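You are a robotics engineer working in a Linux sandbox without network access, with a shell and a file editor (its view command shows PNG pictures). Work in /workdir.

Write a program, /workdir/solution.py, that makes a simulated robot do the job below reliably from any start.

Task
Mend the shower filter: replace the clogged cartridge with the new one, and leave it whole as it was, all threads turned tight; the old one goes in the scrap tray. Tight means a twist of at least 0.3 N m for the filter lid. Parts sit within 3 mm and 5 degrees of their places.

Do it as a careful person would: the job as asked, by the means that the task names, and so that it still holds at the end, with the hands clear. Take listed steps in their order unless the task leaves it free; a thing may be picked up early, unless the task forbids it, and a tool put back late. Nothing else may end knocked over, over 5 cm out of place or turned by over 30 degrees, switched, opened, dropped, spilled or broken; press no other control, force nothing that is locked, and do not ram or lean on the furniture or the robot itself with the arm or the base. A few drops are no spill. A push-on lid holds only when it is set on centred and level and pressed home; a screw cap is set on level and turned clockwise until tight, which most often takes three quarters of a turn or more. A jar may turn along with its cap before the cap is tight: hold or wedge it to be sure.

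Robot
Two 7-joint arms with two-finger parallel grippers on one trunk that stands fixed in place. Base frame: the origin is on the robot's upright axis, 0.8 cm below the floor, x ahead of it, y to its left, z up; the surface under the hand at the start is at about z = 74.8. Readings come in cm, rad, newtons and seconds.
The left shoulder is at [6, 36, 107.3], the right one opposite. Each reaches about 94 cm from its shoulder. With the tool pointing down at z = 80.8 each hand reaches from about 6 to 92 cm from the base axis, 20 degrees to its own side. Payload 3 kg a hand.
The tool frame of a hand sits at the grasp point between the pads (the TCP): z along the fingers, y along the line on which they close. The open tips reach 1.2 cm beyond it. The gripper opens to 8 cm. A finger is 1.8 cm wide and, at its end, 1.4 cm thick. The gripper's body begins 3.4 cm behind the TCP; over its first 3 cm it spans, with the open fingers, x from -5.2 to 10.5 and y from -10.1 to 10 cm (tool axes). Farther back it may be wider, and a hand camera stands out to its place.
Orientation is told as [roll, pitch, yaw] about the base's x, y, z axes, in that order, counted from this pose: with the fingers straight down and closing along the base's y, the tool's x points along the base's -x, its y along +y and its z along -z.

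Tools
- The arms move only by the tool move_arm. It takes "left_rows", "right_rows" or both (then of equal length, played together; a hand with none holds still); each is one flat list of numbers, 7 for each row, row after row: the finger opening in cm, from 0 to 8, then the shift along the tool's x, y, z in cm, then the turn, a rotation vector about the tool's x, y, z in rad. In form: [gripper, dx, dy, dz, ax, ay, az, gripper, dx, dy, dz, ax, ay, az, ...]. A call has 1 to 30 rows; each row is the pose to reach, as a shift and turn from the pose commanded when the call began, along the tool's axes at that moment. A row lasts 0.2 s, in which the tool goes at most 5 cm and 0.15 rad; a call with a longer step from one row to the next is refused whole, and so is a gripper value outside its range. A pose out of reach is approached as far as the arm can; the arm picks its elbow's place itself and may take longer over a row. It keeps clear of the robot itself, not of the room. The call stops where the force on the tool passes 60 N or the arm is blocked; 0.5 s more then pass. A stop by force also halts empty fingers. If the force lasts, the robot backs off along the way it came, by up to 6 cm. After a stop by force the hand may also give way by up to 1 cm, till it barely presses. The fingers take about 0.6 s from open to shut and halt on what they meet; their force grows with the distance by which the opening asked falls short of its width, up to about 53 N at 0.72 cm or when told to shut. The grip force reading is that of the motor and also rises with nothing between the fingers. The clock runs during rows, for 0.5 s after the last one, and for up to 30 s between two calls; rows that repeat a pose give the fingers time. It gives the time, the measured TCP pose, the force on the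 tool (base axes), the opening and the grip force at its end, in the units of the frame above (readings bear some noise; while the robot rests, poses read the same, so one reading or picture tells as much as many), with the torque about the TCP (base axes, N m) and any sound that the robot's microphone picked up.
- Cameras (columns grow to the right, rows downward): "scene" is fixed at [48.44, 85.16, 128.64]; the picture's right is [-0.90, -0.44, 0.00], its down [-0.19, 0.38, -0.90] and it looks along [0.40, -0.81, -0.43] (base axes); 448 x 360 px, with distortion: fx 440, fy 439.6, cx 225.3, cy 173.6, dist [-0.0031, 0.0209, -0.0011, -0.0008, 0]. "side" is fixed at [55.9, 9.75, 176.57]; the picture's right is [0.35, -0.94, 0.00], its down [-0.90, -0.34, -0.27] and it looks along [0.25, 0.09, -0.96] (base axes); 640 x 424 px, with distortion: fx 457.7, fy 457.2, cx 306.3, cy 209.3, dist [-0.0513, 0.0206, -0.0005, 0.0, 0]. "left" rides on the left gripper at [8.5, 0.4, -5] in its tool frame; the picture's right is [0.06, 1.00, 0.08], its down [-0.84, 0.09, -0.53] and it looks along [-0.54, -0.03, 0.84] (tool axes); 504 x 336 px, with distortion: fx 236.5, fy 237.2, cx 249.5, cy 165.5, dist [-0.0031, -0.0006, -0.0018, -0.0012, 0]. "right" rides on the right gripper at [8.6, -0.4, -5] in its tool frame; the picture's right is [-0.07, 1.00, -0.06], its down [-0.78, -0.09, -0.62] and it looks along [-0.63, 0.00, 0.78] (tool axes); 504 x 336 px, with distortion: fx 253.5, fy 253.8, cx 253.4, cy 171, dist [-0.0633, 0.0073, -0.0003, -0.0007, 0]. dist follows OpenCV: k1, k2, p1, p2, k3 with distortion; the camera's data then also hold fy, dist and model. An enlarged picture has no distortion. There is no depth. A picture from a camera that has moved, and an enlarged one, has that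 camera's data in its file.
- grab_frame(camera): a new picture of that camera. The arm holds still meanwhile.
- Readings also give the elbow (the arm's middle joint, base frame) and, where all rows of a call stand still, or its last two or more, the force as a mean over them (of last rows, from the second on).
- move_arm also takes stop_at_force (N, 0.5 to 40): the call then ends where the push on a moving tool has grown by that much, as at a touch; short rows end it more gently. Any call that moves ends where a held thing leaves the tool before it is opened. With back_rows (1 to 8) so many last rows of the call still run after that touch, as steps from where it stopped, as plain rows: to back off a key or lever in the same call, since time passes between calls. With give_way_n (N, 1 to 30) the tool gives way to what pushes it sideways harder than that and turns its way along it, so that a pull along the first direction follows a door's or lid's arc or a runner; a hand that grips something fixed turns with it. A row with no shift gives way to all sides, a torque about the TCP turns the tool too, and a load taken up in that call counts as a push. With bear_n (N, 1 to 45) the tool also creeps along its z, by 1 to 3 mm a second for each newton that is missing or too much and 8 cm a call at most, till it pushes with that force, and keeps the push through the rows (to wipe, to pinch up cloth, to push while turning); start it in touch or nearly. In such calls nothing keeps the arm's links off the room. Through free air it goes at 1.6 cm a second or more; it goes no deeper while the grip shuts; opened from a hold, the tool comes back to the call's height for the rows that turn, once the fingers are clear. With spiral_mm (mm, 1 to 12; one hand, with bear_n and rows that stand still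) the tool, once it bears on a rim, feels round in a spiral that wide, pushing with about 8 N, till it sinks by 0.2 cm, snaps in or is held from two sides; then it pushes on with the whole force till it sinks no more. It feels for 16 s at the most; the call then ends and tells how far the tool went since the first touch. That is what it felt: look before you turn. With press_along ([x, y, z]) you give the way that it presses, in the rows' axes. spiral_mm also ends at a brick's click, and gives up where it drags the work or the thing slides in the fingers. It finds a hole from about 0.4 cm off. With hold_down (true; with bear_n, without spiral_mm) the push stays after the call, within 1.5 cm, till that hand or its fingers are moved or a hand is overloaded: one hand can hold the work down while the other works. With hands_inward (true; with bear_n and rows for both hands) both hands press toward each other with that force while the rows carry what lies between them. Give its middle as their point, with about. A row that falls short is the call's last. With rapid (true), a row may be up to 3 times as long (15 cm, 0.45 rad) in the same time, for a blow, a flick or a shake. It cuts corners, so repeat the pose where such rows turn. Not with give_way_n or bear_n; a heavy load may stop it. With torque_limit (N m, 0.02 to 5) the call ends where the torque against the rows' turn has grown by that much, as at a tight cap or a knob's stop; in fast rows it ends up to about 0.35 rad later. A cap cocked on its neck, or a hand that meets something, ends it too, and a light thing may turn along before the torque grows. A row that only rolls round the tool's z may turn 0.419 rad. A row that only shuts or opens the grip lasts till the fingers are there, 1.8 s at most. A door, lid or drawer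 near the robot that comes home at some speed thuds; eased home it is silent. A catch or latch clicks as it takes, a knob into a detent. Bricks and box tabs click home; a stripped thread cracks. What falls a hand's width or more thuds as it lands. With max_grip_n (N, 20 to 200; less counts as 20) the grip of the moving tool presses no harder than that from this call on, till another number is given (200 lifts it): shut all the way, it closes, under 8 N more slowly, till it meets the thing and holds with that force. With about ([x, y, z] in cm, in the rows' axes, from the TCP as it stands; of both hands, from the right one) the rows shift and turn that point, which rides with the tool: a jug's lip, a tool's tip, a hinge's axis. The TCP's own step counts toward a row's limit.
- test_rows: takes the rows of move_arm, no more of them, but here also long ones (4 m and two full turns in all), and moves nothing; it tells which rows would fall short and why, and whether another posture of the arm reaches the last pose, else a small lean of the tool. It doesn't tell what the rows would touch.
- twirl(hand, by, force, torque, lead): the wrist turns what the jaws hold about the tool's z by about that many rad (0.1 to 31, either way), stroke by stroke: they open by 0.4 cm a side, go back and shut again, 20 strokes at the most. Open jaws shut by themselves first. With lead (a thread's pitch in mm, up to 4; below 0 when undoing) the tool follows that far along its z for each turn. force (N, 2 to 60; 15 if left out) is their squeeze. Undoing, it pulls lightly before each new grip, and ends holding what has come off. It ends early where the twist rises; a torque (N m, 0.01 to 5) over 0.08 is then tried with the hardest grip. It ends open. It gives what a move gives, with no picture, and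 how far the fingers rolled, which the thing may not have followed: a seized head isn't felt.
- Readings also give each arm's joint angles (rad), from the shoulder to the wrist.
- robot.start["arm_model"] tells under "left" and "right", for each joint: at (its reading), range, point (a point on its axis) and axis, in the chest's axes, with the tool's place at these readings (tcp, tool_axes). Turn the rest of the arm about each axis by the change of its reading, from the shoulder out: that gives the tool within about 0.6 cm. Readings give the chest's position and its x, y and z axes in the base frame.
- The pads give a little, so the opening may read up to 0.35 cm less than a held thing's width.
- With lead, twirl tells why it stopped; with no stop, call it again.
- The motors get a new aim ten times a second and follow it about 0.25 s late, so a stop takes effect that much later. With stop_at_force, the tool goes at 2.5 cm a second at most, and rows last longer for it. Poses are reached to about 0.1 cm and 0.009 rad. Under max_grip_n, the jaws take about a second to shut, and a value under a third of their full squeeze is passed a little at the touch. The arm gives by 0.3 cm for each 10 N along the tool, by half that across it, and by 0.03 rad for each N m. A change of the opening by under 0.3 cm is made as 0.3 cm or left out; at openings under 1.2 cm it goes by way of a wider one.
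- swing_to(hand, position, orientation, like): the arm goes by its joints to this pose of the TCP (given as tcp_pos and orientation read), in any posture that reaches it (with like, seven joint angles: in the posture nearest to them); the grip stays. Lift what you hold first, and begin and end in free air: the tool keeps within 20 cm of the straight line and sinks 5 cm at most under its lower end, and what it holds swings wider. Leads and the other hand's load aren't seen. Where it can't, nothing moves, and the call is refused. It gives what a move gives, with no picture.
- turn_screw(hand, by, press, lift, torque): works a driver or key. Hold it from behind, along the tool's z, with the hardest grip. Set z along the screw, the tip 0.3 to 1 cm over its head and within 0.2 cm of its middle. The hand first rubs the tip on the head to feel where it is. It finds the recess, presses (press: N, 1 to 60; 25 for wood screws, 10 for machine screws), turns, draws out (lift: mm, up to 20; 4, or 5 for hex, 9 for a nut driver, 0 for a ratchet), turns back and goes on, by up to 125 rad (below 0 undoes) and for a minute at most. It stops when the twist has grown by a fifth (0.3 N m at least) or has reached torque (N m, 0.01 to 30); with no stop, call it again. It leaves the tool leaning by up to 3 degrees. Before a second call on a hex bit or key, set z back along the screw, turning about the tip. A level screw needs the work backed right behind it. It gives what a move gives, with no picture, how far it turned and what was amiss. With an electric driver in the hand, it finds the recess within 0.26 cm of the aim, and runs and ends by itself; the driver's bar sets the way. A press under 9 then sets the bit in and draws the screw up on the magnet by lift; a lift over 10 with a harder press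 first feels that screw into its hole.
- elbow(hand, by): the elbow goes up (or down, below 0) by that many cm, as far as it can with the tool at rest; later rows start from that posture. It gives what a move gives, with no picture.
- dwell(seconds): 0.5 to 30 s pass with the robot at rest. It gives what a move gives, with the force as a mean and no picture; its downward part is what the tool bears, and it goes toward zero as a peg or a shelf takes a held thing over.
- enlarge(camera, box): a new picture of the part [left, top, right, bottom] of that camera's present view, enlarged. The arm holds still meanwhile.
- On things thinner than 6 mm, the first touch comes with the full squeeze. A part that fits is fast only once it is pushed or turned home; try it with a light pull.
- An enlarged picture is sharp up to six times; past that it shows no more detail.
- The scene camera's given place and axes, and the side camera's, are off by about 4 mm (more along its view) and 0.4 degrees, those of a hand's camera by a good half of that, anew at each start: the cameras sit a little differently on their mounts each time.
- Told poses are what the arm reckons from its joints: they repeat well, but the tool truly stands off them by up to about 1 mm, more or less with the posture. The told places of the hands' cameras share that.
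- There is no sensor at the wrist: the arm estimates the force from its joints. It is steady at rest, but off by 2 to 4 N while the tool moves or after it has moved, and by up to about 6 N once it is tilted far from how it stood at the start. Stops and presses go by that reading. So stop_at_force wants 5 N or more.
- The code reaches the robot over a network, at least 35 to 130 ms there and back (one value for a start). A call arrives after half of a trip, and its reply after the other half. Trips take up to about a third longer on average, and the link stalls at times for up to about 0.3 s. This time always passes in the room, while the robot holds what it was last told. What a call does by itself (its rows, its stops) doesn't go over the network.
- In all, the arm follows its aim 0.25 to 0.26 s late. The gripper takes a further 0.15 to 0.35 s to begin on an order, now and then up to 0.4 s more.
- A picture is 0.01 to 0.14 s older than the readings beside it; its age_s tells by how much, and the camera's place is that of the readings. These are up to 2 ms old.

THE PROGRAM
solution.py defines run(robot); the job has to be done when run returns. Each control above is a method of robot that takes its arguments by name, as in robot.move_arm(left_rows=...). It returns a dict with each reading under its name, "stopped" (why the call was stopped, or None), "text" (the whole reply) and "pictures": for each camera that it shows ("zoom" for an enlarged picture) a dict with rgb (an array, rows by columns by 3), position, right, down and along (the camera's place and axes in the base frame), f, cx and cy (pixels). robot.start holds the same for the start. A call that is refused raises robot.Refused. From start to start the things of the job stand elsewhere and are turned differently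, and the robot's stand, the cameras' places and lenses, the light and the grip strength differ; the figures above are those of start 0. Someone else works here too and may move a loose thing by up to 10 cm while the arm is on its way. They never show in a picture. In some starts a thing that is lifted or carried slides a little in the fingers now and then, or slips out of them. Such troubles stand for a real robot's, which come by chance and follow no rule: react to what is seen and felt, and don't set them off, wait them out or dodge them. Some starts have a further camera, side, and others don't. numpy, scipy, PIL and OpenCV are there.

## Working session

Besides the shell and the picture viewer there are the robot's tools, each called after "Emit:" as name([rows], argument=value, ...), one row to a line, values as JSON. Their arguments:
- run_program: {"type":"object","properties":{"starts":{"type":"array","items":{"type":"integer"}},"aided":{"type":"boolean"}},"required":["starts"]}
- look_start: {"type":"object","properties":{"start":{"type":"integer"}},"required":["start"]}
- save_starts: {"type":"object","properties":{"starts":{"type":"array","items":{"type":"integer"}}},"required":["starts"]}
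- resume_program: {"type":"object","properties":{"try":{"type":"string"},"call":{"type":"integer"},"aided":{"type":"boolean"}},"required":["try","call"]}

Start 0 reads:
t: 0.0
left_tcp_pos: [57.29, 36.32, 110.86]
left_orientation: [0.001, 0.0, 0.002]
left_force: [0.0, 0.0, 0.0]
left_moment: [0.0, 0.0, 0.0]
left_opening: 8.0
left_finger_force: 0.1
left_joint angles: [-0.003, -0.131, -0.002, 2.122, -0.002, 1.15, -0.003]
left_elbow: [10.11, 35.98, 139.71]
right_tcp_pos: [63.0, -12.47, 108.33]
right_orientation: [0.0, 0.0, 0.0]
right_force: [0.0, 0.0, 0.0]
right_moment: [0.0, 0.0, 0.0]
right_opening: 8.0
right_finger_force: 0.0
right_joint angles: [0.321, 0.199, 0.075, 1.778, -0.016, 1.164, 0.403]
right_elbow: [19.4, -30.89, 136.59]
chest position: [-0.01, -0.0, 107.29]
chest axes: [[1.0, 0.0, 0.0], [0.0, 1.0, 0.0], [0.0, 0.0, 1.0]]
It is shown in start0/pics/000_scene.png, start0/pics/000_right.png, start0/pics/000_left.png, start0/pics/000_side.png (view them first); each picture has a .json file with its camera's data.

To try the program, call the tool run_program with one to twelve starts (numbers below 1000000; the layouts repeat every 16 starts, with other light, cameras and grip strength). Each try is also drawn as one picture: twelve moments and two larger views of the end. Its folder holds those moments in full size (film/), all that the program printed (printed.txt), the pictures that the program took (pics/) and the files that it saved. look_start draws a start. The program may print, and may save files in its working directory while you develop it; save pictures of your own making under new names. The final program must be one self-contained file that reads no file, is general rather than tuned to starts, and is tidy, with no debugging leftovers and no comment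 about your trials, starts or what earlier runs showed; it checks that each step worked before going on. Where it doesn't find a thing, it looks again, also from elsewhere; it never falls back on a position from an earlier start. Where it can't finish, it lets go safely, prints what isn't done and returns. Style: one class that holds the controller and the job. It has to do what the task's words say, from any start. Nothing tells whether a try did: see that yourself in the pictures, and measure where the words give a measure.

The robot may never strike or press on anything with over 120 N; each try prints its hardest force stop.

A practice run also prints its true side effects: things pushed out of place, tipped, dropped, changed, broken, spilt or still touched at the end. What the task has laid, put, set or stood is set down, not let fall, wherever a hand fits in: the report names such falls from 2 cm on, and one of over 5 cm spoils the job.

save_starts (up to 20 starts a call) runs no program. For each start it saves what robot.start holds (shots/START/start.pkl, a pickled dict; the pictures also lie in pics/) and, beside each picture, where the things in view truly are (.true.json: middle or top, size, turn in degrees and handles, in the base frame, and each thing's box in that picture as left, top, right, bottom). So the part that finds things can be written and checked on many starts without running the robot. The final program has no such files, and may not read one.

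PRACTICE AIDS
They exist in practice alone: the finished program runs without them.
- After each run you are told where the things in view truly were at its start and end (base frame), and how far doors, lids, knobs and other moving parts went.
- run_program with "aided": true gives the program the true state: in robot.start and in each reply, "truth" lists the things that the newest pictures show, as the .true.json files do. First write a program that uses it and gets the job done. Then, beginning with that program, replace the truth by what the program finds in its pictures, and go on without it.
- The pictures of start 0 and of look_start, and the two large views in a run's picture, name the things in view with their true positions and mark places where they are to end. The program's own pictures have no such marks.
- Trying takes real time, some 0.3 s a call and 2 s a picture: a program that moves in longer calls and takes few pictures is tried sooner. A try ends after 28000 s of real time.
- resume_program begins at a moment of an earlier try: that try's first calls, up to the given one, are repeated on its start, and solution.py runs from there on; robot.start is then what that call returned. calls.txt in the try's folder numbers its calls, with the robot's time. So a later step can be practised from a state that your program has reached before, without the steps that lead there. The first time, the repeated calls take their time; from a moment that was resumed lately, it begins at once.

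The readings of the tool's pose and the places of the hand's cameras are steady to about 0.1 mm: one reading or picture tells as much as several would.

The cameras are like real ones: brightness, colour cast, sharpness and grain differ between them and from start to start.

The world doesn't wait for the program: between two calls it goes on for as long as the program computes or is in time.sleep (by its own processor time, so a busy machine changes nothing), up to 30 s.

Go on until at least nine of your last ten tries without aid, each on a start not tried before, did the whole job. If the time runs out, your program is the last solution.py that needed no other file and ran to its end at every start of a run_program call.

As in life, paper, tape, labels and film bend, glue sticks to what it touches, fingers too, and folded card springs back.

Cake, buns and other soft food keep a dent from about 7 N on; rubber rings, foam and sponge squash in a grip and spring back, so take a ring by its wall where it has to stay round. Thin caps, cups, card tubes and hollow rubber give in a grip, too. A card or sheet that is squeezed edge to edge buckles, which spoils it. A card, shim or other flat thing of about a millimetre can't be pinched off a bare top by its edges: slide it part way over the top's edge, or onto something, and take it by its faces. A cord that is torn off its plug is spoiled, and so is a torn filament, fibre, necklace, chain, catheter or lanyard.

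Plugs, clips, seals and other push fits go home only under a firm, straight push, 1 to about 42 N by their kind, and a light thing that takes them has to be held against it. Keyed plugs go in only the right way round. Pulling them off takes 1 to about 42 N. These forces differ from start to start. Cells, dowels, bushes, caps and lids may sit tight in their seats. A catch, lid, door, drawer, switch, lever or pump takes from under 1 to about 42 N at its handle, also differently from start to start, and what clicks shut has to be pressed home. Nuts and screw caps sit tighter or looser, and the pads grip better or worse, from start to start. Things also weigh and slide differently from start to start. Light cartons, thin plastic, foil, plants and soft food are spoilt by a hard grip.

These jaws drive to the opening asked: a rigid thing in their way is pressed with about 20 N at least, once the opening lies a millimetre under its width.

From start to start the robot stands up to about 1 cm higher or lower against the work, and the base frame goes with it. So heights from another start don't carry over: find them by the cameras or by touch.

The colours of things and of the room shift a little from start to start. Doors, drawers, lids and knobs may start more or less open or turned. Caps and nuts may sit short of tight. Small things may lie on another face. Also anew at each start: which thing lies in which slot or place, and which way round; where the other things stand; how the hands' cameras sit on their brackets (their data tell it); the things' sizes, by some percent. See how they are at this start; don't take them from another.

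```bash
cd /workdir && ls -laR . | head -60 && cat start0/pics/*.json
```

```text
.:
total 16
drwxr-xr-x  4 agent agent 4096 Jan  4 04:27 .
drwxr-xr-x 22 root  root  4096 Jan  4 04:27 ..
drwxr-xr-x  2 agent agent 4096 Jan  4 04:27 pics
drwxr-xr-x  3 agent agent 4096 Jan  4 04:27 start0

./pics:
total 8
drwxr-xr-x 2 agent agent 4096 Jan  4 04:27 .
drwxr-xr-x 4 agent agent 4096 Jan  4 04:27 ..

./start0:
total 12
drwxr-xr-x 3 agent agent 4096 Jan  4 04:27 .
drwxr-xr-x 4 agent agent 4096 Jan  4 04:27 ..
drwxr-xr-x 2 agent agent 4096 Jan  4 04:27 pics

./start0/pics:
total 1204
drwxr-xr-x 2 agent agent   4096 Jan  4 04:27 .
drwxr-xr-x 3 agent agent   4096 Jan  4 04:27 ..
-rw-r--r-- 1 agent agent    278 Jan  1  1970 000_left.json
-rw-r--r-- 1 agent agent 263882 Jan  1  1970 000_left.png
-rw-r--r-- 1 agent agent    277 Jan  1  1970 000_right.json
-rw-r--r-- 1 agent agent 259886 Jan  1  1970 000_right.png
-rw-r--r-- 1 agent agent    276 Jan  1  1970 000_scene.json
-rw-r--r-- 1 agent agent 245485 Jan  1  1970 000_scene.png
-rw-r--r-- 1 agent agent    270 Jan  1  1970 000_side.json
-rw-r--r-- 1 agent agent 433056 Jan  1  1970 000_side.png
{"position": [48.79, 36.7, 115.87], "right": [-0.0649, 0.9952, -0.0728], "down": [0.8393, 0.0939, 0.5355], "along": [0.5397, -0.0264, -0.8414], "f": 236.5, "cx": 249.5, "cy": 165.5, "fy": 237.2, "dist": [-0.0031, -0.0006, -0.0018, -0.0012, 0], "model": "radial", "age_s": 0.035}{"position": [54.38, -12.82, 113.37], "right": [0.0697, 0.9958, 0.0603], "down": [0.7749, -0.0921, 0.6253], "along": [0.6282, 0.0031, -0.7781], "f": 253.5, "cx": 253.4, "cy": 171.0, "fy": 253.8, "dist": [-0.0633, 0.0073, -0.0003, -0.0007, 0], "model": "radial", "age_s": 0.044}{"position": [48.44, 85.16, 128.64], "right": [-0.898, -0.4401, 0.0], "down": [-0.1882, 0.3841, -0.9039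], "along": [0.3978, -0.8117, -0.4277], "f": 440.0, "cx": 225.3, "cy": 173.6, "fy": 439.6, "dist": [-0.0031, 0.0209, -0.0011, -0.0008, 0], "model": "radial", "age_s": 0.068}{"position": [55.9, 9.75, 176.57], "right": [0.3499, -0.9368, 0.0], "down": [-0.9032, -0.3373, -0.2655], "along": [0.2487, 0.0929, -0.9641], "f": 457.7, "cx": 306.3, "cy": 209.3, "fy": 457.2, "dist": [-0.0513, 0.0206, -0.0005, 0.0, 0], "model": "radial", "age_s": 0.047}
```

View /workdir/start0/pics/000_scene.png

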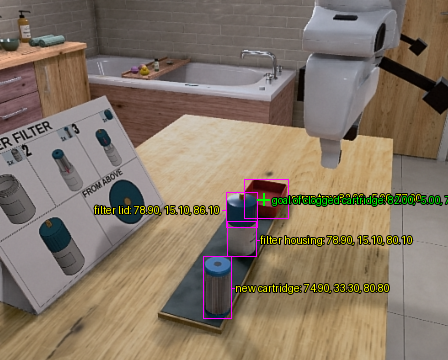

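View /workdir/start0/pics/000_right.png

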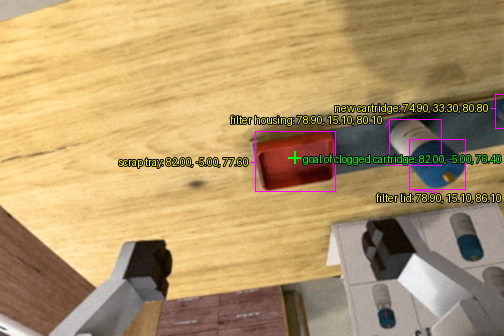

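View /workdir/start0/pics/000_left.png

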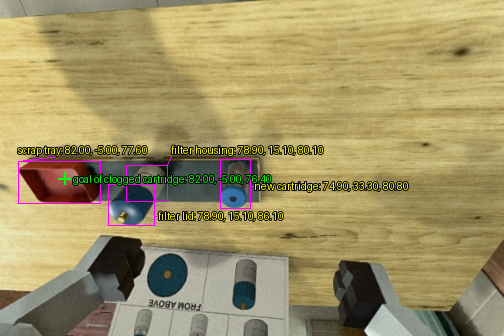

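View /workdir/start0/pics/000_side.png

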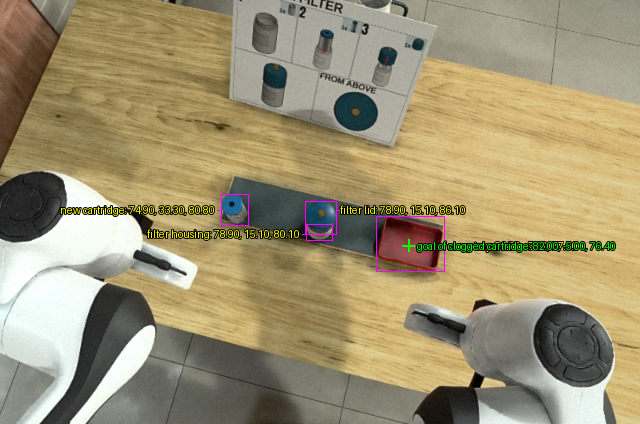

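Emit:
save_starts(starts=[0,1,2,3,4,5,6,7,8,9,10,11,12,13,14,15])

```text
shots/0: start.pkl, pics/000_scene.true.json, pics/000_right.true.json, pics/000_left.true.json, pics/000_side.true.json
shots/1: start.pkl, pics/000_scene.true.json, pics/000_right.true.json, pics/000_left.true.json, pics/000_side.true.json
shots/2: start.pkl, pics/000_scene.true.json, pics/000_right.true.json, pics/000_left.true.json, pics/000_side.true.json
shots/3: start.pkl, pics/000_scene.true.json, pics/000_right.true.json, pics/000_left.true.json, pics/000_side.true.json
shots/4: start.pkl, pics/000_scene.true.json, pics/000_right.true.json, pics/000_left.true.json, pics/000_side.true.json
shots/5: start.pkl, pics/000_scene.true.json, pics/000_right.true.json, pics/000_left.true.json, pics/000_side.true.json
shots/6: start.pkl, pics/000_scene.true.json, pics/000_right.true.json, pics/000_left.true.json, pics/000_side.true.json
shots/7: start.pkl, pics/000_scene.true.json, pics/000_right.true.json, pics/000_left.true.json, pics/000_side.true.json
shots/8: start.pkl, pics/000_scene.true.json, pics/000_right.true.json, pics/000_left.true.json, pics/000_side.true.json
shots/9: start.pkl, pics/000_scene.true.json, pics/000_right.true.json, pics/000_left.true.json, pics/000_side.true.json
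shots/10: start.pkl, pics/000_scene.true.json, pics/000_right.true.json, pics/000_left.true.json, pics/000_side.true.json
shots/11: start.pkl, pics/000_scene.true.json, pics/000_right.true.json, pics/000_left.true.json, pics/000_side.true.json
shots/12: start.pkl, pics/000_scene.true.json, pics/000_right.true.json, pics/000_left.true.json, pics/000_side.true.json
shots/13: start.pkl, pics/000_scene.true.json, pics/000_right.true.json, pics/000_left.true.json, pics/000_side.true.json
shots/14: start.pkl, pics/000_scene.true.json, pics/000_right.true.json, pics/000_left.true.json, pics/000_side.true.json
shots/15: start.pkl, pics/000_scene.true.json, pics/000_right.true.json, pics/000_left.true.json, pics/000_side.true.json
```

```bash
cd /workdir && ls -R shots | head -40; nproc; free -g; python3 -c "import cv2, scipy, numpy; print(cv2.__version__, scipy.__version__, numpy.__version__)"; python3 --version
```

```text
shots:
0
1
10
11
12
13
14
15
2
3
4
5
6
7
8
9

shots/0:
pics
start.pkl

shots/0/pics:
000_left.json
000_left.png
000_left.true.json
000_right.json
000_right.png
000_right.true.json
000_scene.json
000_scene.png
000_scene.true.json
000_side.json
000_side.png
000_side.true.json

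shots/1:
pics
start.pkl

2
               total        used        free      shared  buff/cache   available
Mem:               3           0           3           0           0           3
Swap:              0           0           0
4.12.0 1.16.1 2.3.5
Python 3.13.15
```

```bash
cd /workdir && cat shots/0/pics/000_side.true.json; echo; python3 -c "
import pickle
d=pickle.load(open('shots/0/start.pkl','rb'))
for k,v in d.items():
    if k=='pictures':
        for c,p in v.items(): print(c,{a:(b if a!='rgb' else b.shape) for a,b in p.items()})
    else: print(k,':',v)
"
```

```text
{"time_s": 0.0, "things": [{"name": "new cartridge", "centre": [74.9, 33.3, 80.8], "size": [4.5, 4.5, 9.6], "yaw": -83.0, "tilt": 0, "foot_top_z": [76.0, 85.6], "box": [221, 194, 248, 225]}, {"name": "filter lid", "centre": [78.9, 15.1, 86.1], "size": [6.1, 6.1, 5.8], "yaw": -121.0, "tilt": 0, "foot_top_z": [83.2, 89.0], "box": [305, 201, 336, 234]}, {"name": "scrap tray", "top": [82.0, -5.0, 76.4], "size": [12.1, 8.2], "yaw": 97.0}, {"name": "scrap tray", "centre": [82.0, -5.0, 77.6], "size": [13.1, 9.3, 3.1], "yaw": 97.0, "tilt": 0, "foot_top_z": [76.0, 79.1], "box": [376, 216, 444, 271]}, {"name": "filter housing", "centre": [78.9, 15.1, 80.1], "size": [5.8, 5.8, 8.1], "yaw": -74.0, "tilt": 0, "foot_top_z": [76.0, 84.1], "box": [306, 224, 332, 240]}]}
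stopped : None
text : t: 0.0
left_tcp_pos: [57.29, 36.32, 110.86]
left_orientation: [0.001, 0.0, 0.002]
left_force: [0.0, 0.0, 0.0]
left_moment: [0.0, 0.0, 0.0]
left_opening: 8.0
left_finger_force: 0.1
left_joint angles: [-0.003, -0.131, -0.002, 2.122, -0.002, 1.15, -0.003]
left_elbow: [10.11, 35.98, 139.71]
right_tcp_pos: [63.0, -12.47, 108.33]
right_orientation: [0.0, 0.0, 0.0]
right_force: [0.0, 0.0, 0.0]
right_moment: [0.0, 0.0, 0.0]
right_opening: 8.0
right_finger_force: 0.0
right_joint angles: [0.321, 0.199, 0.075, 1.778, -0.016, 1.164, 0.403]
right_elbow: [19.4, -30.89, 136.59]
chest position: [-0.01, -0.0, 107.29]
chest axes: [[1.0, 0.0, 0.0], [0.0, 1.0, 0.0], [0.0, 0.0, 1.0]]
t : 0.0
left_tcp_pos : [57.29, 36.32, 110.86]
left_orientation : [0.001, 0.0, 0.002]
left_force : [0.0, 0.0, 0.0]
left_moment : [0.0, 0.0, 0.0]
left_opening : 8.0
left_finger_force : 0.1
left_joint angles : [-0.003, -0.131, -0.002, 2.122, -0.002, 1.15, -0.003]
left_elbow : [10.11, 35.98, 139.71]
right_tcp_pos : [63.0, -12.47, 108.33]
right_orientation : [0.0, 0.0, 0.0]
right_force : [0.0, 0.0, 0.0]
right_moment : [0.0, 0.0, 0.0]
right_opening : 8.0
right_finger_force : 0.0
right_joint angles : [0.321, 0.199, 0.075, 1.778, -0.016, 1.164, 0.403]
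right_elbow : [19.4, -30.89, 136.59]
chest position : [-0.01, -0.0, 107.29]
chest axes : [[1.0, 0.0, 0.0], [0.0, 1.0, 0.0], [0.0, 0.0, 1.0]]
scene {'position': array([ 48.44,  85.16, 128.64]), 'right': array([-0.898 , -0.4401,  0.    ]), 'down': array([-0.1882,  0.3841, -0.9039]), 'along': array([ 0.3978, -0.8117, -0.4277]), 'f': 440.0, 'cx': 225.3, 'cy': 173.6, 'fy': 439.6, 'dist': array([-0.0031,  0.0209, -0.0011, -0.0008,  0.    ]), 'model': 'radial', 'age_s': 0.068, 'rgb': (360, 448, 3)}
right {'position': array([ 54.38, -12.82, 113.37]), 'right': array([0.0697, 0.9958, 0.0603]), 'down': array([ 0.7749, -0.0921,  0.6253]), 'along': array([ 0.6282,  0.0031, -0.7781]), 'f': 253.5, 'cx': 253.4, 'cy': 171.0, 'fy': 253.8, 'dist': array([-0.0633,  0.0073, -0.0003, -0.0007,  0.    ]), 'model': 'radial', 'age_s': 0.044, 'rgb': (336, 504, 3)}
left {'position': array([ 48.79,  36.7 , 115.87]), 'right': array([-0.0649,  0.9952, -0.0728]), 'down': array([0.8393, 0.0939, 0.5355]), 'along': array([ 0.5397, -0.0264, -0.8414]), 'f': 236.5, 'cx': 249.5, 'cy': 165.5, 'fy': 237.2, 'dist': array([-0.0031, -0.0006, -0.0018, -0.0012,  0.    ]), 'model': 'radial', 'age_s': 0.035, 'rgb': (336, 504, 3)}
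side {'position': array([ 55.9 ,   9.75, 176.57]), 'right': array([ 0.3499, -0.9368,  0.    ]), 'down': array([-0.9032, -0.3373, -0.2655]), 'along': array([ 0.2487,  0.0929, -0.9641]), 'f': 457.7, 'cx': 306.3, 'cy': 209.3, 'fy': 457.2, 'dist': array([-0.0513,  0.0206, -0.0005,  0.    ,  0.    ]), 'model': 'radial', 'age_s': 0.047, 'rgb': (424, 640, 3)}
arm_model : {'left': {'at': [-0.00384, -0.13038, -0.00175, 2.12197, -0.00175, 1.14982, -0.00384], 'range': [[-2.86234, 2.86234], [-1.72788, 1.72788], [-2.86234, 2.86234], [0.10472, 3.03687], [-2.86234, 2.86234], [-0.57596, 3.12414], [-3.64774, 2.07694]], 'point': [[6.0, 36.0, 0.0], [6.0, 36.0, 0.0], [1.89, 35.98, 31.33], [10.07, 36.03, 32.4], [48.49, 36.24, 24.25], [48.49, 36.24, 24.25], [57.29, 36.3, 13.55]], 'axis': [[0.0, 0.0, -1.0], [-0.0039, 1.0, 0.0], [0.1301, 0.0005, -0.9915], [-0.0056, 1.0, -0.0002], [-0.9128, -0.005, 0.4085], [-0.0048, 1.0, 0.0014], [-0.0002, -0.0014, 1.0]], 'slides': [False, False, False, False, False, False, False], 'tcp': [57.29, 36.31, 3.55], 'tool_axes': [[-1.0, -0.0009, -0.0002], [-0.0009, 1.0, 0.0014], [0.0002, 0.0014, -1.0]]}, 'right': {'at': [0.32166, 0.19984, 0.07557, 1.77814, -0.01641, 1.16431, 0.40247], 'range': [[-2.86234, 2.86234], [-1.72788, 1.72788], [-2.86234, 2.86234], [0.10472, 3.03687], [-2.86234, 2.86234], [-0.57596, 3.12414], [-3.64774, 2.07694]], 'point': [[6.0, -36.0, 0.0], [6.0, -36.0, 0.0], [11.95, -34.02, 30.97], [19.4, -30.88, 29.34], [54.91, -15.91, 21.73], [54.91, -15.91, 21.73], [63.01, -12.47, 11.03]], 'axis': [[0.0, 0.0, 1.0], [-0.3162, 0.9487, 0.0], [0.1883, 0.0628, 0.9801], [-0.3855, 0.9226, 0.015], [0.8452, 0.3596, -0.3955], [-0.3916, 0.9202, -0.0001], [0.0, -0.0001, -1.0]], 'slides': [False, False, False, False, False, False, False], 'tcp': [63.01, -12.47, 1.03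], 'tool_axes': [[-1.0, 0.0001, 0.0], [0.0001, 1.0, -0.0001], [0.0, -0.0001, -1.0]]}}
```

```bash
cd /workdir && python3 -c "
import json,glob,pickle
for s in range(16):
    d=pickle.load(open(f'shots/{s}/start.pkl','rb'))
    T={}
    for f in glob.glob(f'shots/{s}/pics/*.true.json'):
        j=json.load(open(f))
        things=j if isinstance(j,list) else j.get('things',j)
        for t in things: T[t['name']]={k:v for k,v in t.items() if k not in('box','name')}
    print(s,list(d['pictures']),d['left_tcp_pos'],d['right_tcp_pos'])
    for k in sorted(T): print('   ',k,T[k])
"
```

```text
0 ['scene', 'right', 'left', 'side'] [57.29, 36.32, 110.86] [63.0, -12.47, 108.33]
    filter housing {'centre': [78.9, 15.1, 80.1], 'size': [5.8, 5.8, 8.1], 'yaw': -74.0, 'tilt': 0, 'foot_top_z': [76.0, 84.1]}
    filter lid {'centre': [78.9, 15.1, 86.1], 'size': [6.1, 6.1, 5.8], 'yaw': -121.0, 'tilt': 0, 'foot_top_z': [83.2, 89.0]}
    new cartridge {'centre': [74.9, 33.3, 80.8], 'size': [4.5, 4.5, 9.6], 'yaw': -83.0, 'tilt': 0, 'foot_top_z': [76.0, 85.6]}
    scrap tray {'centre': [82.0, -5.0, 77.6], 'size': [13.1, 9.3, 3.1], 'yaw': 97.0, 'tilt': 0, 'foot_top_z': [76.0, 79.1]}
1 ['scene', 'right', 'left', 'side'] [60.29, 35.49, 102.28] [64.99, -11.71, 103.06]
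    filter housing {'centre': [80.3, 11.2, 79.3], 'size': [5.7, 5.7, 7.9], 'yaw': -101.0, 'tilt': 0, 'foot_top_z': [75.4, 83.3]}
    filter lid {'centre': [80.3, 11.2, 85.1], 'size': [5.9, 5.9, 5.7], 'yaw': 141.0, 'tilt': 0, 'foot_top_z': [82.3, 88.0]}
    new cartridge {'centre': [77.6, 34.0, 80.0], 'size': [4.4, 4.4, 9.3], 'yaw': 126.0, 'tilt': 0, 'foot_top_z': [75.4, 84.7]}
    scrap tray {'centre': [82.5, -8.2, 76.8], 'size': [13.0, 8.6, 2.8], 'yaw': 93.0, 'tilt': 0, 'foot_top_z': [75.4, 78.2]}
    shower filter kit board {'centre': [82.5, 10.3, 74.8], 'size': [52.4, 11.2, 1.2], 'yaw': -87.0, 'tilt': 0, 'foot_top_z': [74.2, 75.4]}
2 ['scene', 'right', 'left', 'side'] [58.94, 25.44, 106.32] [63.56, -26.31, 112.94]
    filter housing {'centre': [80.1, 5.9, 79.9], 'size': [5.5, 5.5, 7.6], 'yaw': -106.0, 'tilt': 0, 'foot_top_z': [76.1, 83.7]}
    filter lid {'centre': [80.1, 5.9, 85.3], 'size': [5.7, 5.7, 5.5], 'yaw': -106.0, 'tilt': 0, 'foot_top_z': [82.6, 88.1]}
    new cartridge {'centre': [82.5, 22.1, 80.6], 'size': [4.2, 4.2, 9.0], 'yaw': -123.0, 'tilt': 0, 'foot_top_z': [76.1, 85.1]}
    scrap tray {'centre': [84.3, -12.0, 77.7], 'size': [12.5, 9.1, 3.2], 'yaw': 87.0, 'tilt': 0, 'foot_top_z': [76.1, 79.3]}
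3 ['scene', 'right', 'left', 'side'] [53.97, 38.54, 105.15] [67.04, -18.6, 107.99]
    filter housing {'centre': [80.3, 14.0, 79.1], 'size': [5.2, 5.2, 7.2], 'yaw': -85.0, 'tilt': 0, 'foot_top_z': [75.5, 82.7]}
    filter lid {'centre': [80.3, 14.0, 84.2], 'size': [5.4, 5.4, 5.2], 'yaw': -85.0, 'tilt': 0, 'foot_top_z': [81.7, 86.8]}
    new cartridge {'centre': [77.5, 32.2, 79.8], 'size': [4.0, 4.0, 8.5], 'yaw': -42.0, 'tilt': 0, 'foot_top_z': [75.5, 84.0]}
    scrap tray {'centre': [84.3, -2.3, 76.9], 'size': [13.4, 8.5, 2.8], 'yaw': 97.0, 'tilt': 0, 'foot_top_z': [75.5, 78.3]}
4 ['scene', 'right', 'left', 'side'] [58.14, 37.75, 104.26] [55.48, -17.22, 103.25]
    filter housing {'centre': [80.3, 11.8, 79.6], 'size': [5.8, 5.8, 8.1], 'yaw': -76.0, 'tilt': 0, 'foot_top_z': [75.6, 83.7]}
    filter lid {'centre': [80.3, 11.8, 85.5], 'size': [6.1, 6.1, 5.8], 'yaw': 15.0, 'tilt': 0, 'foot_top_z': [82.5, 88.4]}
    new cartridge {'centre': [75.3, 31.4, 80.3], 'size': [4.5, 4.5, 9.6], 'yaw': -102.0, 'tilt': 0, 'foot_top_z': [75.6, 85.1]}
    scrap tray {'centre': [83.8, -3.6, 77.0], 'size': [12.1, 9.1, 2.8], 'yaw': 97.0, 'tilt': 0, 'foot_top_z': [75.6, 78.4]}
    shower filter kit board {'centre': [81.3, 14.1, 75.0], 'size': [47.6, 11.3, 1.1], 'yaw': -83.0, 'tilt': 0, 'foot_top_z': [74.4, 75.6]}
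5 ['scene', 'right', 'left', 'side'] [52.25, 27.1, 108.37] [56.97, -16.63, 109.3]
    filter housing {'centre': [79.2, 4.7, 78.6], 'size': [6.0, 6.0, 8.3], 'yaw': -91.0, 'tilt': 0, 'foot_top_z': [74.5, 82.8]}
    filter lid {'centre': [79.2, 4.7, 84.8], 'size': [6.2, 6.2, 6.0], 'yaw': 161.0, 'tilt': 0, 'foot_top_z': [81.8, 87.8]}
    new cartridge {'centre': [79.8, 30.0, 79.4], 'size': [4.6, 4.6, 9.8], 'yaw': -106.0, 'tilt': 0, 'foot_top_z': [74.5, 84.3]}
    scrap tray {'centre': [82.2, -10.7, 76.0], 'size': [13.2, 8.7, 3.0], 'yaw': 85.0, 'tilt': 0, 'foot_top_z': [74.5, 77.4]}
6 ['scene', 'right', 'left', 'side'] [46.02, 31.72, 109.12] [63.62, -21.04, 112.36]
    filter lid {'centre': [80.2, 11.2, 85.9], 'size': [6.1, 6.1, 5.9], 'yaw': -70.0, 'tilt': 0, 'foot_top_z': [83.0, 88.9]}
    new cartridge {'centre': [76.8, 35.2, 80.9], 'size': [4.5, 4.5, 9.6], 'yaw': 50.0, 'tilt': 0, 'foot_top_z': [76.0, 85.7]}
    scrap tray {'centre': [83.8, -4.3, 77.6], 'size': [13.0, 8.6, 3.1], 'yaw': 98.0, 'tilt': 0, 'foot_top_z': [76.0, 79.1]}
7 ['scene', 'right', 'left', 'side'] [59.92, 32.12, 110.35] [58.98, -22.52, 105.4]
    filter housing {'centre': [77.9, 3.7, 78.6], 'size': [5.6, 5.6, 7.7], 'yaw': -88.0, 'tilt': 0, 'foot_top_z': [74.8, 82.5]}
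    filter lid {'centre': [77.9, 3.6, 84.2], 'size': [5.8, 5.8, 5.6], 'yaw': 36.0, 'tilt': 0, 'foot_top_z': [81.4, 87.0]}
    new cartridge {'centre': [76.7, 28.5, 79.3], 'size': [4.3, 4.3, 9.1], 'yaw': 9.0, 'tilt': 0, 'foot_top_z': [74.8, 83.9]}
    scrap tray {'centre': [82.1, -13.1, 76.4], 'size': [12.5, 9.1, 3.2], 'yaw': 104.0, 'tilt': 0, 'foot_top_z': [74.8, 78.0]}
8 ['scene', 'right', 'left', 'side'] [52.37, 18.84, 103.37] [46.73, -23.63, 103.47]
    filter lid {'centre': [80.6, -5.6, 83.4], 'size': [5.5, 5.5, 5.3], 'yaw': -91.0, 'tilt': 0, 'foot_top_z': [80.8, 86.0]}
    new cartridge {'centre': [81.4, 13.1, 78.9], 'size': [4.0, 4.0, 8.6], 'yaw': 65.0, 'tilt': 0, 'foot_top_z': [74.5, 83.2]}
    scrap tray {'top': [82.7, -21.6, 74.9], 'size': [12.3, 7.4], 'yaw': 85.0}
9 ['scene', 'right', 'left', 'side'] [56.53, 21.24, 110.97] [44.52, -29.4, 101.81]
    filter lid {'centre': [82.8, -11.8, 84.0], 'size': [6.0, 6.0, 5.7], 'yaw': -101.0, 'tilt': 0, 'foot_top_z': [81.2, 86.9]}
    new cartridge {'centre': [81.7, 11.7, 79.1], 'size': [4.4, 4.4, 9.4], 'yaw': -171.0, 'tilt': 0, 'foot_top_z': [74.4, 83.8]}
    scrap tray {'top': [83.7, -25.8, 74.8], 'size': [12.4, 7.7], 'yaw': 88.0}
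10 ['scene', 'right', 'left', 'side'] [32.47, 68.55, 102.64] [51.54, -9.4, 112.65]
    filter lid {'centre': [79.0, 11.5, 85.6], 'size': [6.1, 6.1, 5.9], 'yaw': -81.0, 'tilt': 0, 'foot_top_z': [82.7, 88.5]}
    new cartridge {'centre': [77.6, 28.0, 80.5], 'size': [4.5, 4.5, 9.6], 'yaw': 4.0, 'tilt': 0, 'foot_top_z': [75.7, 85.3]}
    scrap tray {'top': [82.5, -7.2, 76.1], 'size': [11.5, 7.6], 'yaw': -100.0}
11 ['scene', 'right', 'left', 'side'] [41.85, 31.77, 111.56] [57.81, -17.7, 110.03]
    filter lid {'centre': [78.4, 13.7, 85.2], 'size': [6.2, 6.2, 5.9], 'yaw': -12.0, 'tilt': 0, 'foot_top_z': [82.3, 88.2]}
    new cartridge {'centre': [76.8, 33.8, 80.1], 'size': [4.5, 4.5, 9.7], 'yaw': 164.0, 'tilt': 0, 'foot_top_z': [75.2, 84.9]}
    scrap tray {'centre': [84.0, -6.3, 76.8], 'size': [12.3, 9.1, 3.2], 'yaw': 91.0, 'tilt': 0, 'foot_top_z': [75.2, 78.4]}
12 ['scene', 'right', 'left', 'side'] [52.48, 35.83, 103.09] [53.29, -16.16, 109.0]
    filter housing {'centre': [79.7, 14.2, 80.1], 'size': [5.8, 5.8, 8.0], 'yaw': -74.0, 'tilt': 0, 'foot_top_z': [76.1, 84.1]}
    filter lid {'centre': [79.7, 14.2, 85.8], 'size': [6.0, 6.0, 5.8], 'yaw': -74.0, 'tilt': 0, 'foot_top_z': [82.9, 88.7]}
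    new cartridge {'centre': [77.1, 31.0, 80.8], 'size': [4.4, 4.4, 9.5], 'yaw': 141.0, 'tilt': 0, 'foot_top_z': [76.1, 85.6]}
    scrap tray {'top': [83.2, -5.8, 76.4], 'size': [11.9, 8.5], 'yaw': 100.0}
13 ['scene', 'right', 'left', 'side'] [53.24, 35.31, 108.25] [57.21, -11.8, 109.9]
    filter housing {'centre': [79.2, 7.5, 79.9], 'size': [6.0, 6.0, 8.4], 'yaw': -95.0, 'tilt': 0, 'foot_top_z': [75.7, 84.1]}
    filter lid {'centre': [79.2, 7.5, 85.8], 'size': [6.3, 6.3, 6.0], 'yaw': -95.0, 'tilt': 0, 'foot_top_z': [82.8, 88.8]}
    new cartridge {'centre': [80.1, 28.1, 80.6], 'size': [4.6, 4.6, 9.9], 'yaw': -60.0, 'tilt': 0, 'foot_top_z': [75.7, 85.6]}
    scrap tray {'centre': [81.4, -11.6, 77.2], 'size': [14.0, 9.0, 3.0], 'yaw': 91.0, 'tilt': 0, 'foot_top_z': [75.7, 78.7]}
14 ['scene', 'right', 'left', 'side'] [57.67, 29.36, 107.98] [57.99, -18.07, 111.92]
    filter housing {'centre': [77.9, 11.1, 78.8], 'size': [5.5, 5.5, 7.7], 'yaw': -71.0, 'tilt': 0, 'foot_top_z': [74.9, 82.7]}
    filter lid {'centre': [77.9, 11.1, 84.3], 'size': [5.8, 5.8, 5.5], 'yaw': -71.0, 'tilt': 0, 'foot_top_z': [81.5, 87.0]}
    new cartridge {'centre': [75.0, 29.7, 79.5], 'size': [4.3, 4.3, 9.1], 'yaw': 92.0, 'tilt': 0, 'foot_top_z': [74.9, 84.0]}
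    scrap tray {'centre': [81.5, -5.4, 76.5], 'size': [12.5, 8.3, 3.0], 'yaw': 99.0, 'tilt': 0, 'foot_top_z': [74.9, 78.0]}
15 ['scene', 'right', 'left', 'side'] [55.42, 25.27, 109.8] [57.79, -25.89, 110.34]
    filter housing {'centre': [78.8, -2.4, 79.6], 'size': [5.4, 5.4, 7.6], 'yaw': -107.0, 'tilt': 0, 'foot_top_z': [75.8, 83.3]}
    filter lid {'centre': [78.8, -2.4, 85.2], 'size': [5.7, 5.7, 5.4], 'yaw': 175.0, 'tilt': 0, 'foot_top_z': [82.4, 87.9]}
    new cartridge {'centre': [79.7, 21.4, 80.2], 'size': [4.2, 4.2, 8.9], 'yaw': -60.0, 'tilt': 0, 'foot_top_z': [75.8, 84.7]}
    scrap tray {'centre': [81.2, -18.9, 77.2], 'size': [13.4, 8.8, 2.8], 'yaw': 95.0, 'tilt': 0, 'foot_top_z': [75.8, 78.6]}
```

```bash
cd /workdir && mkdir -p v && python3 -c "
from PIL import Image
for cam,cols in (('scene',4),('side',3),('left',4),('right',4)):
    ims=[Image.open(f'shots/{s}/pics/000_{cam}.png').convert('RGB') for s in range(16)]
    w,h=448,360
    if cam=='side': w,h=500,331
    if cam in('left','right'): w,h=480,320
    cols=4
    M=Image.new('RGB',(w*cols,h*4))
    for i,im in enumerate(ims): M.paste(im.resize((w,h)),((i%cols)*w,(i//cols)*h))
    M.save(f'v/all_{cam}.png'); print(cam,[im.size for im in ims])
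"
```

```text
scene [(448, 360), (448, 360), (448, 360), (448, 360), (448, 360), (448, 360), (448, 360), (448, 360), (448, 360), (448, 360), (448, 360), (448, 360), (448, 360), (448, 360), (448, 360), (448, 360)]
side [(640, 424), (640, 424), (640, 424), (640, 424), (640, 424), (640, 424), (640, 424), (640, 424), (640, 424), (640, 424), (640, 424), (640, 424), (640, 424), (640, 424), (640, 424), (640, 424)]
left [(504, 336), (504, 336), (504, 336), (504, 336), (504, 336), (504, 336), (504, 336), (504, 336), (504, 336), (504, 336), (504, 336), (504, 336), (504, 336), (504, 336), (504, 336), (504, 336)]
right [(504, 336), (504, 336), (504, 336), (504, 336), (504, 336), (504, 336), (504, 336), (504, 336), (504, 336), (504, 336), (504, 336), (504, 336), (504, 336), (504, 336), (504, 336), (504, 336)]
```

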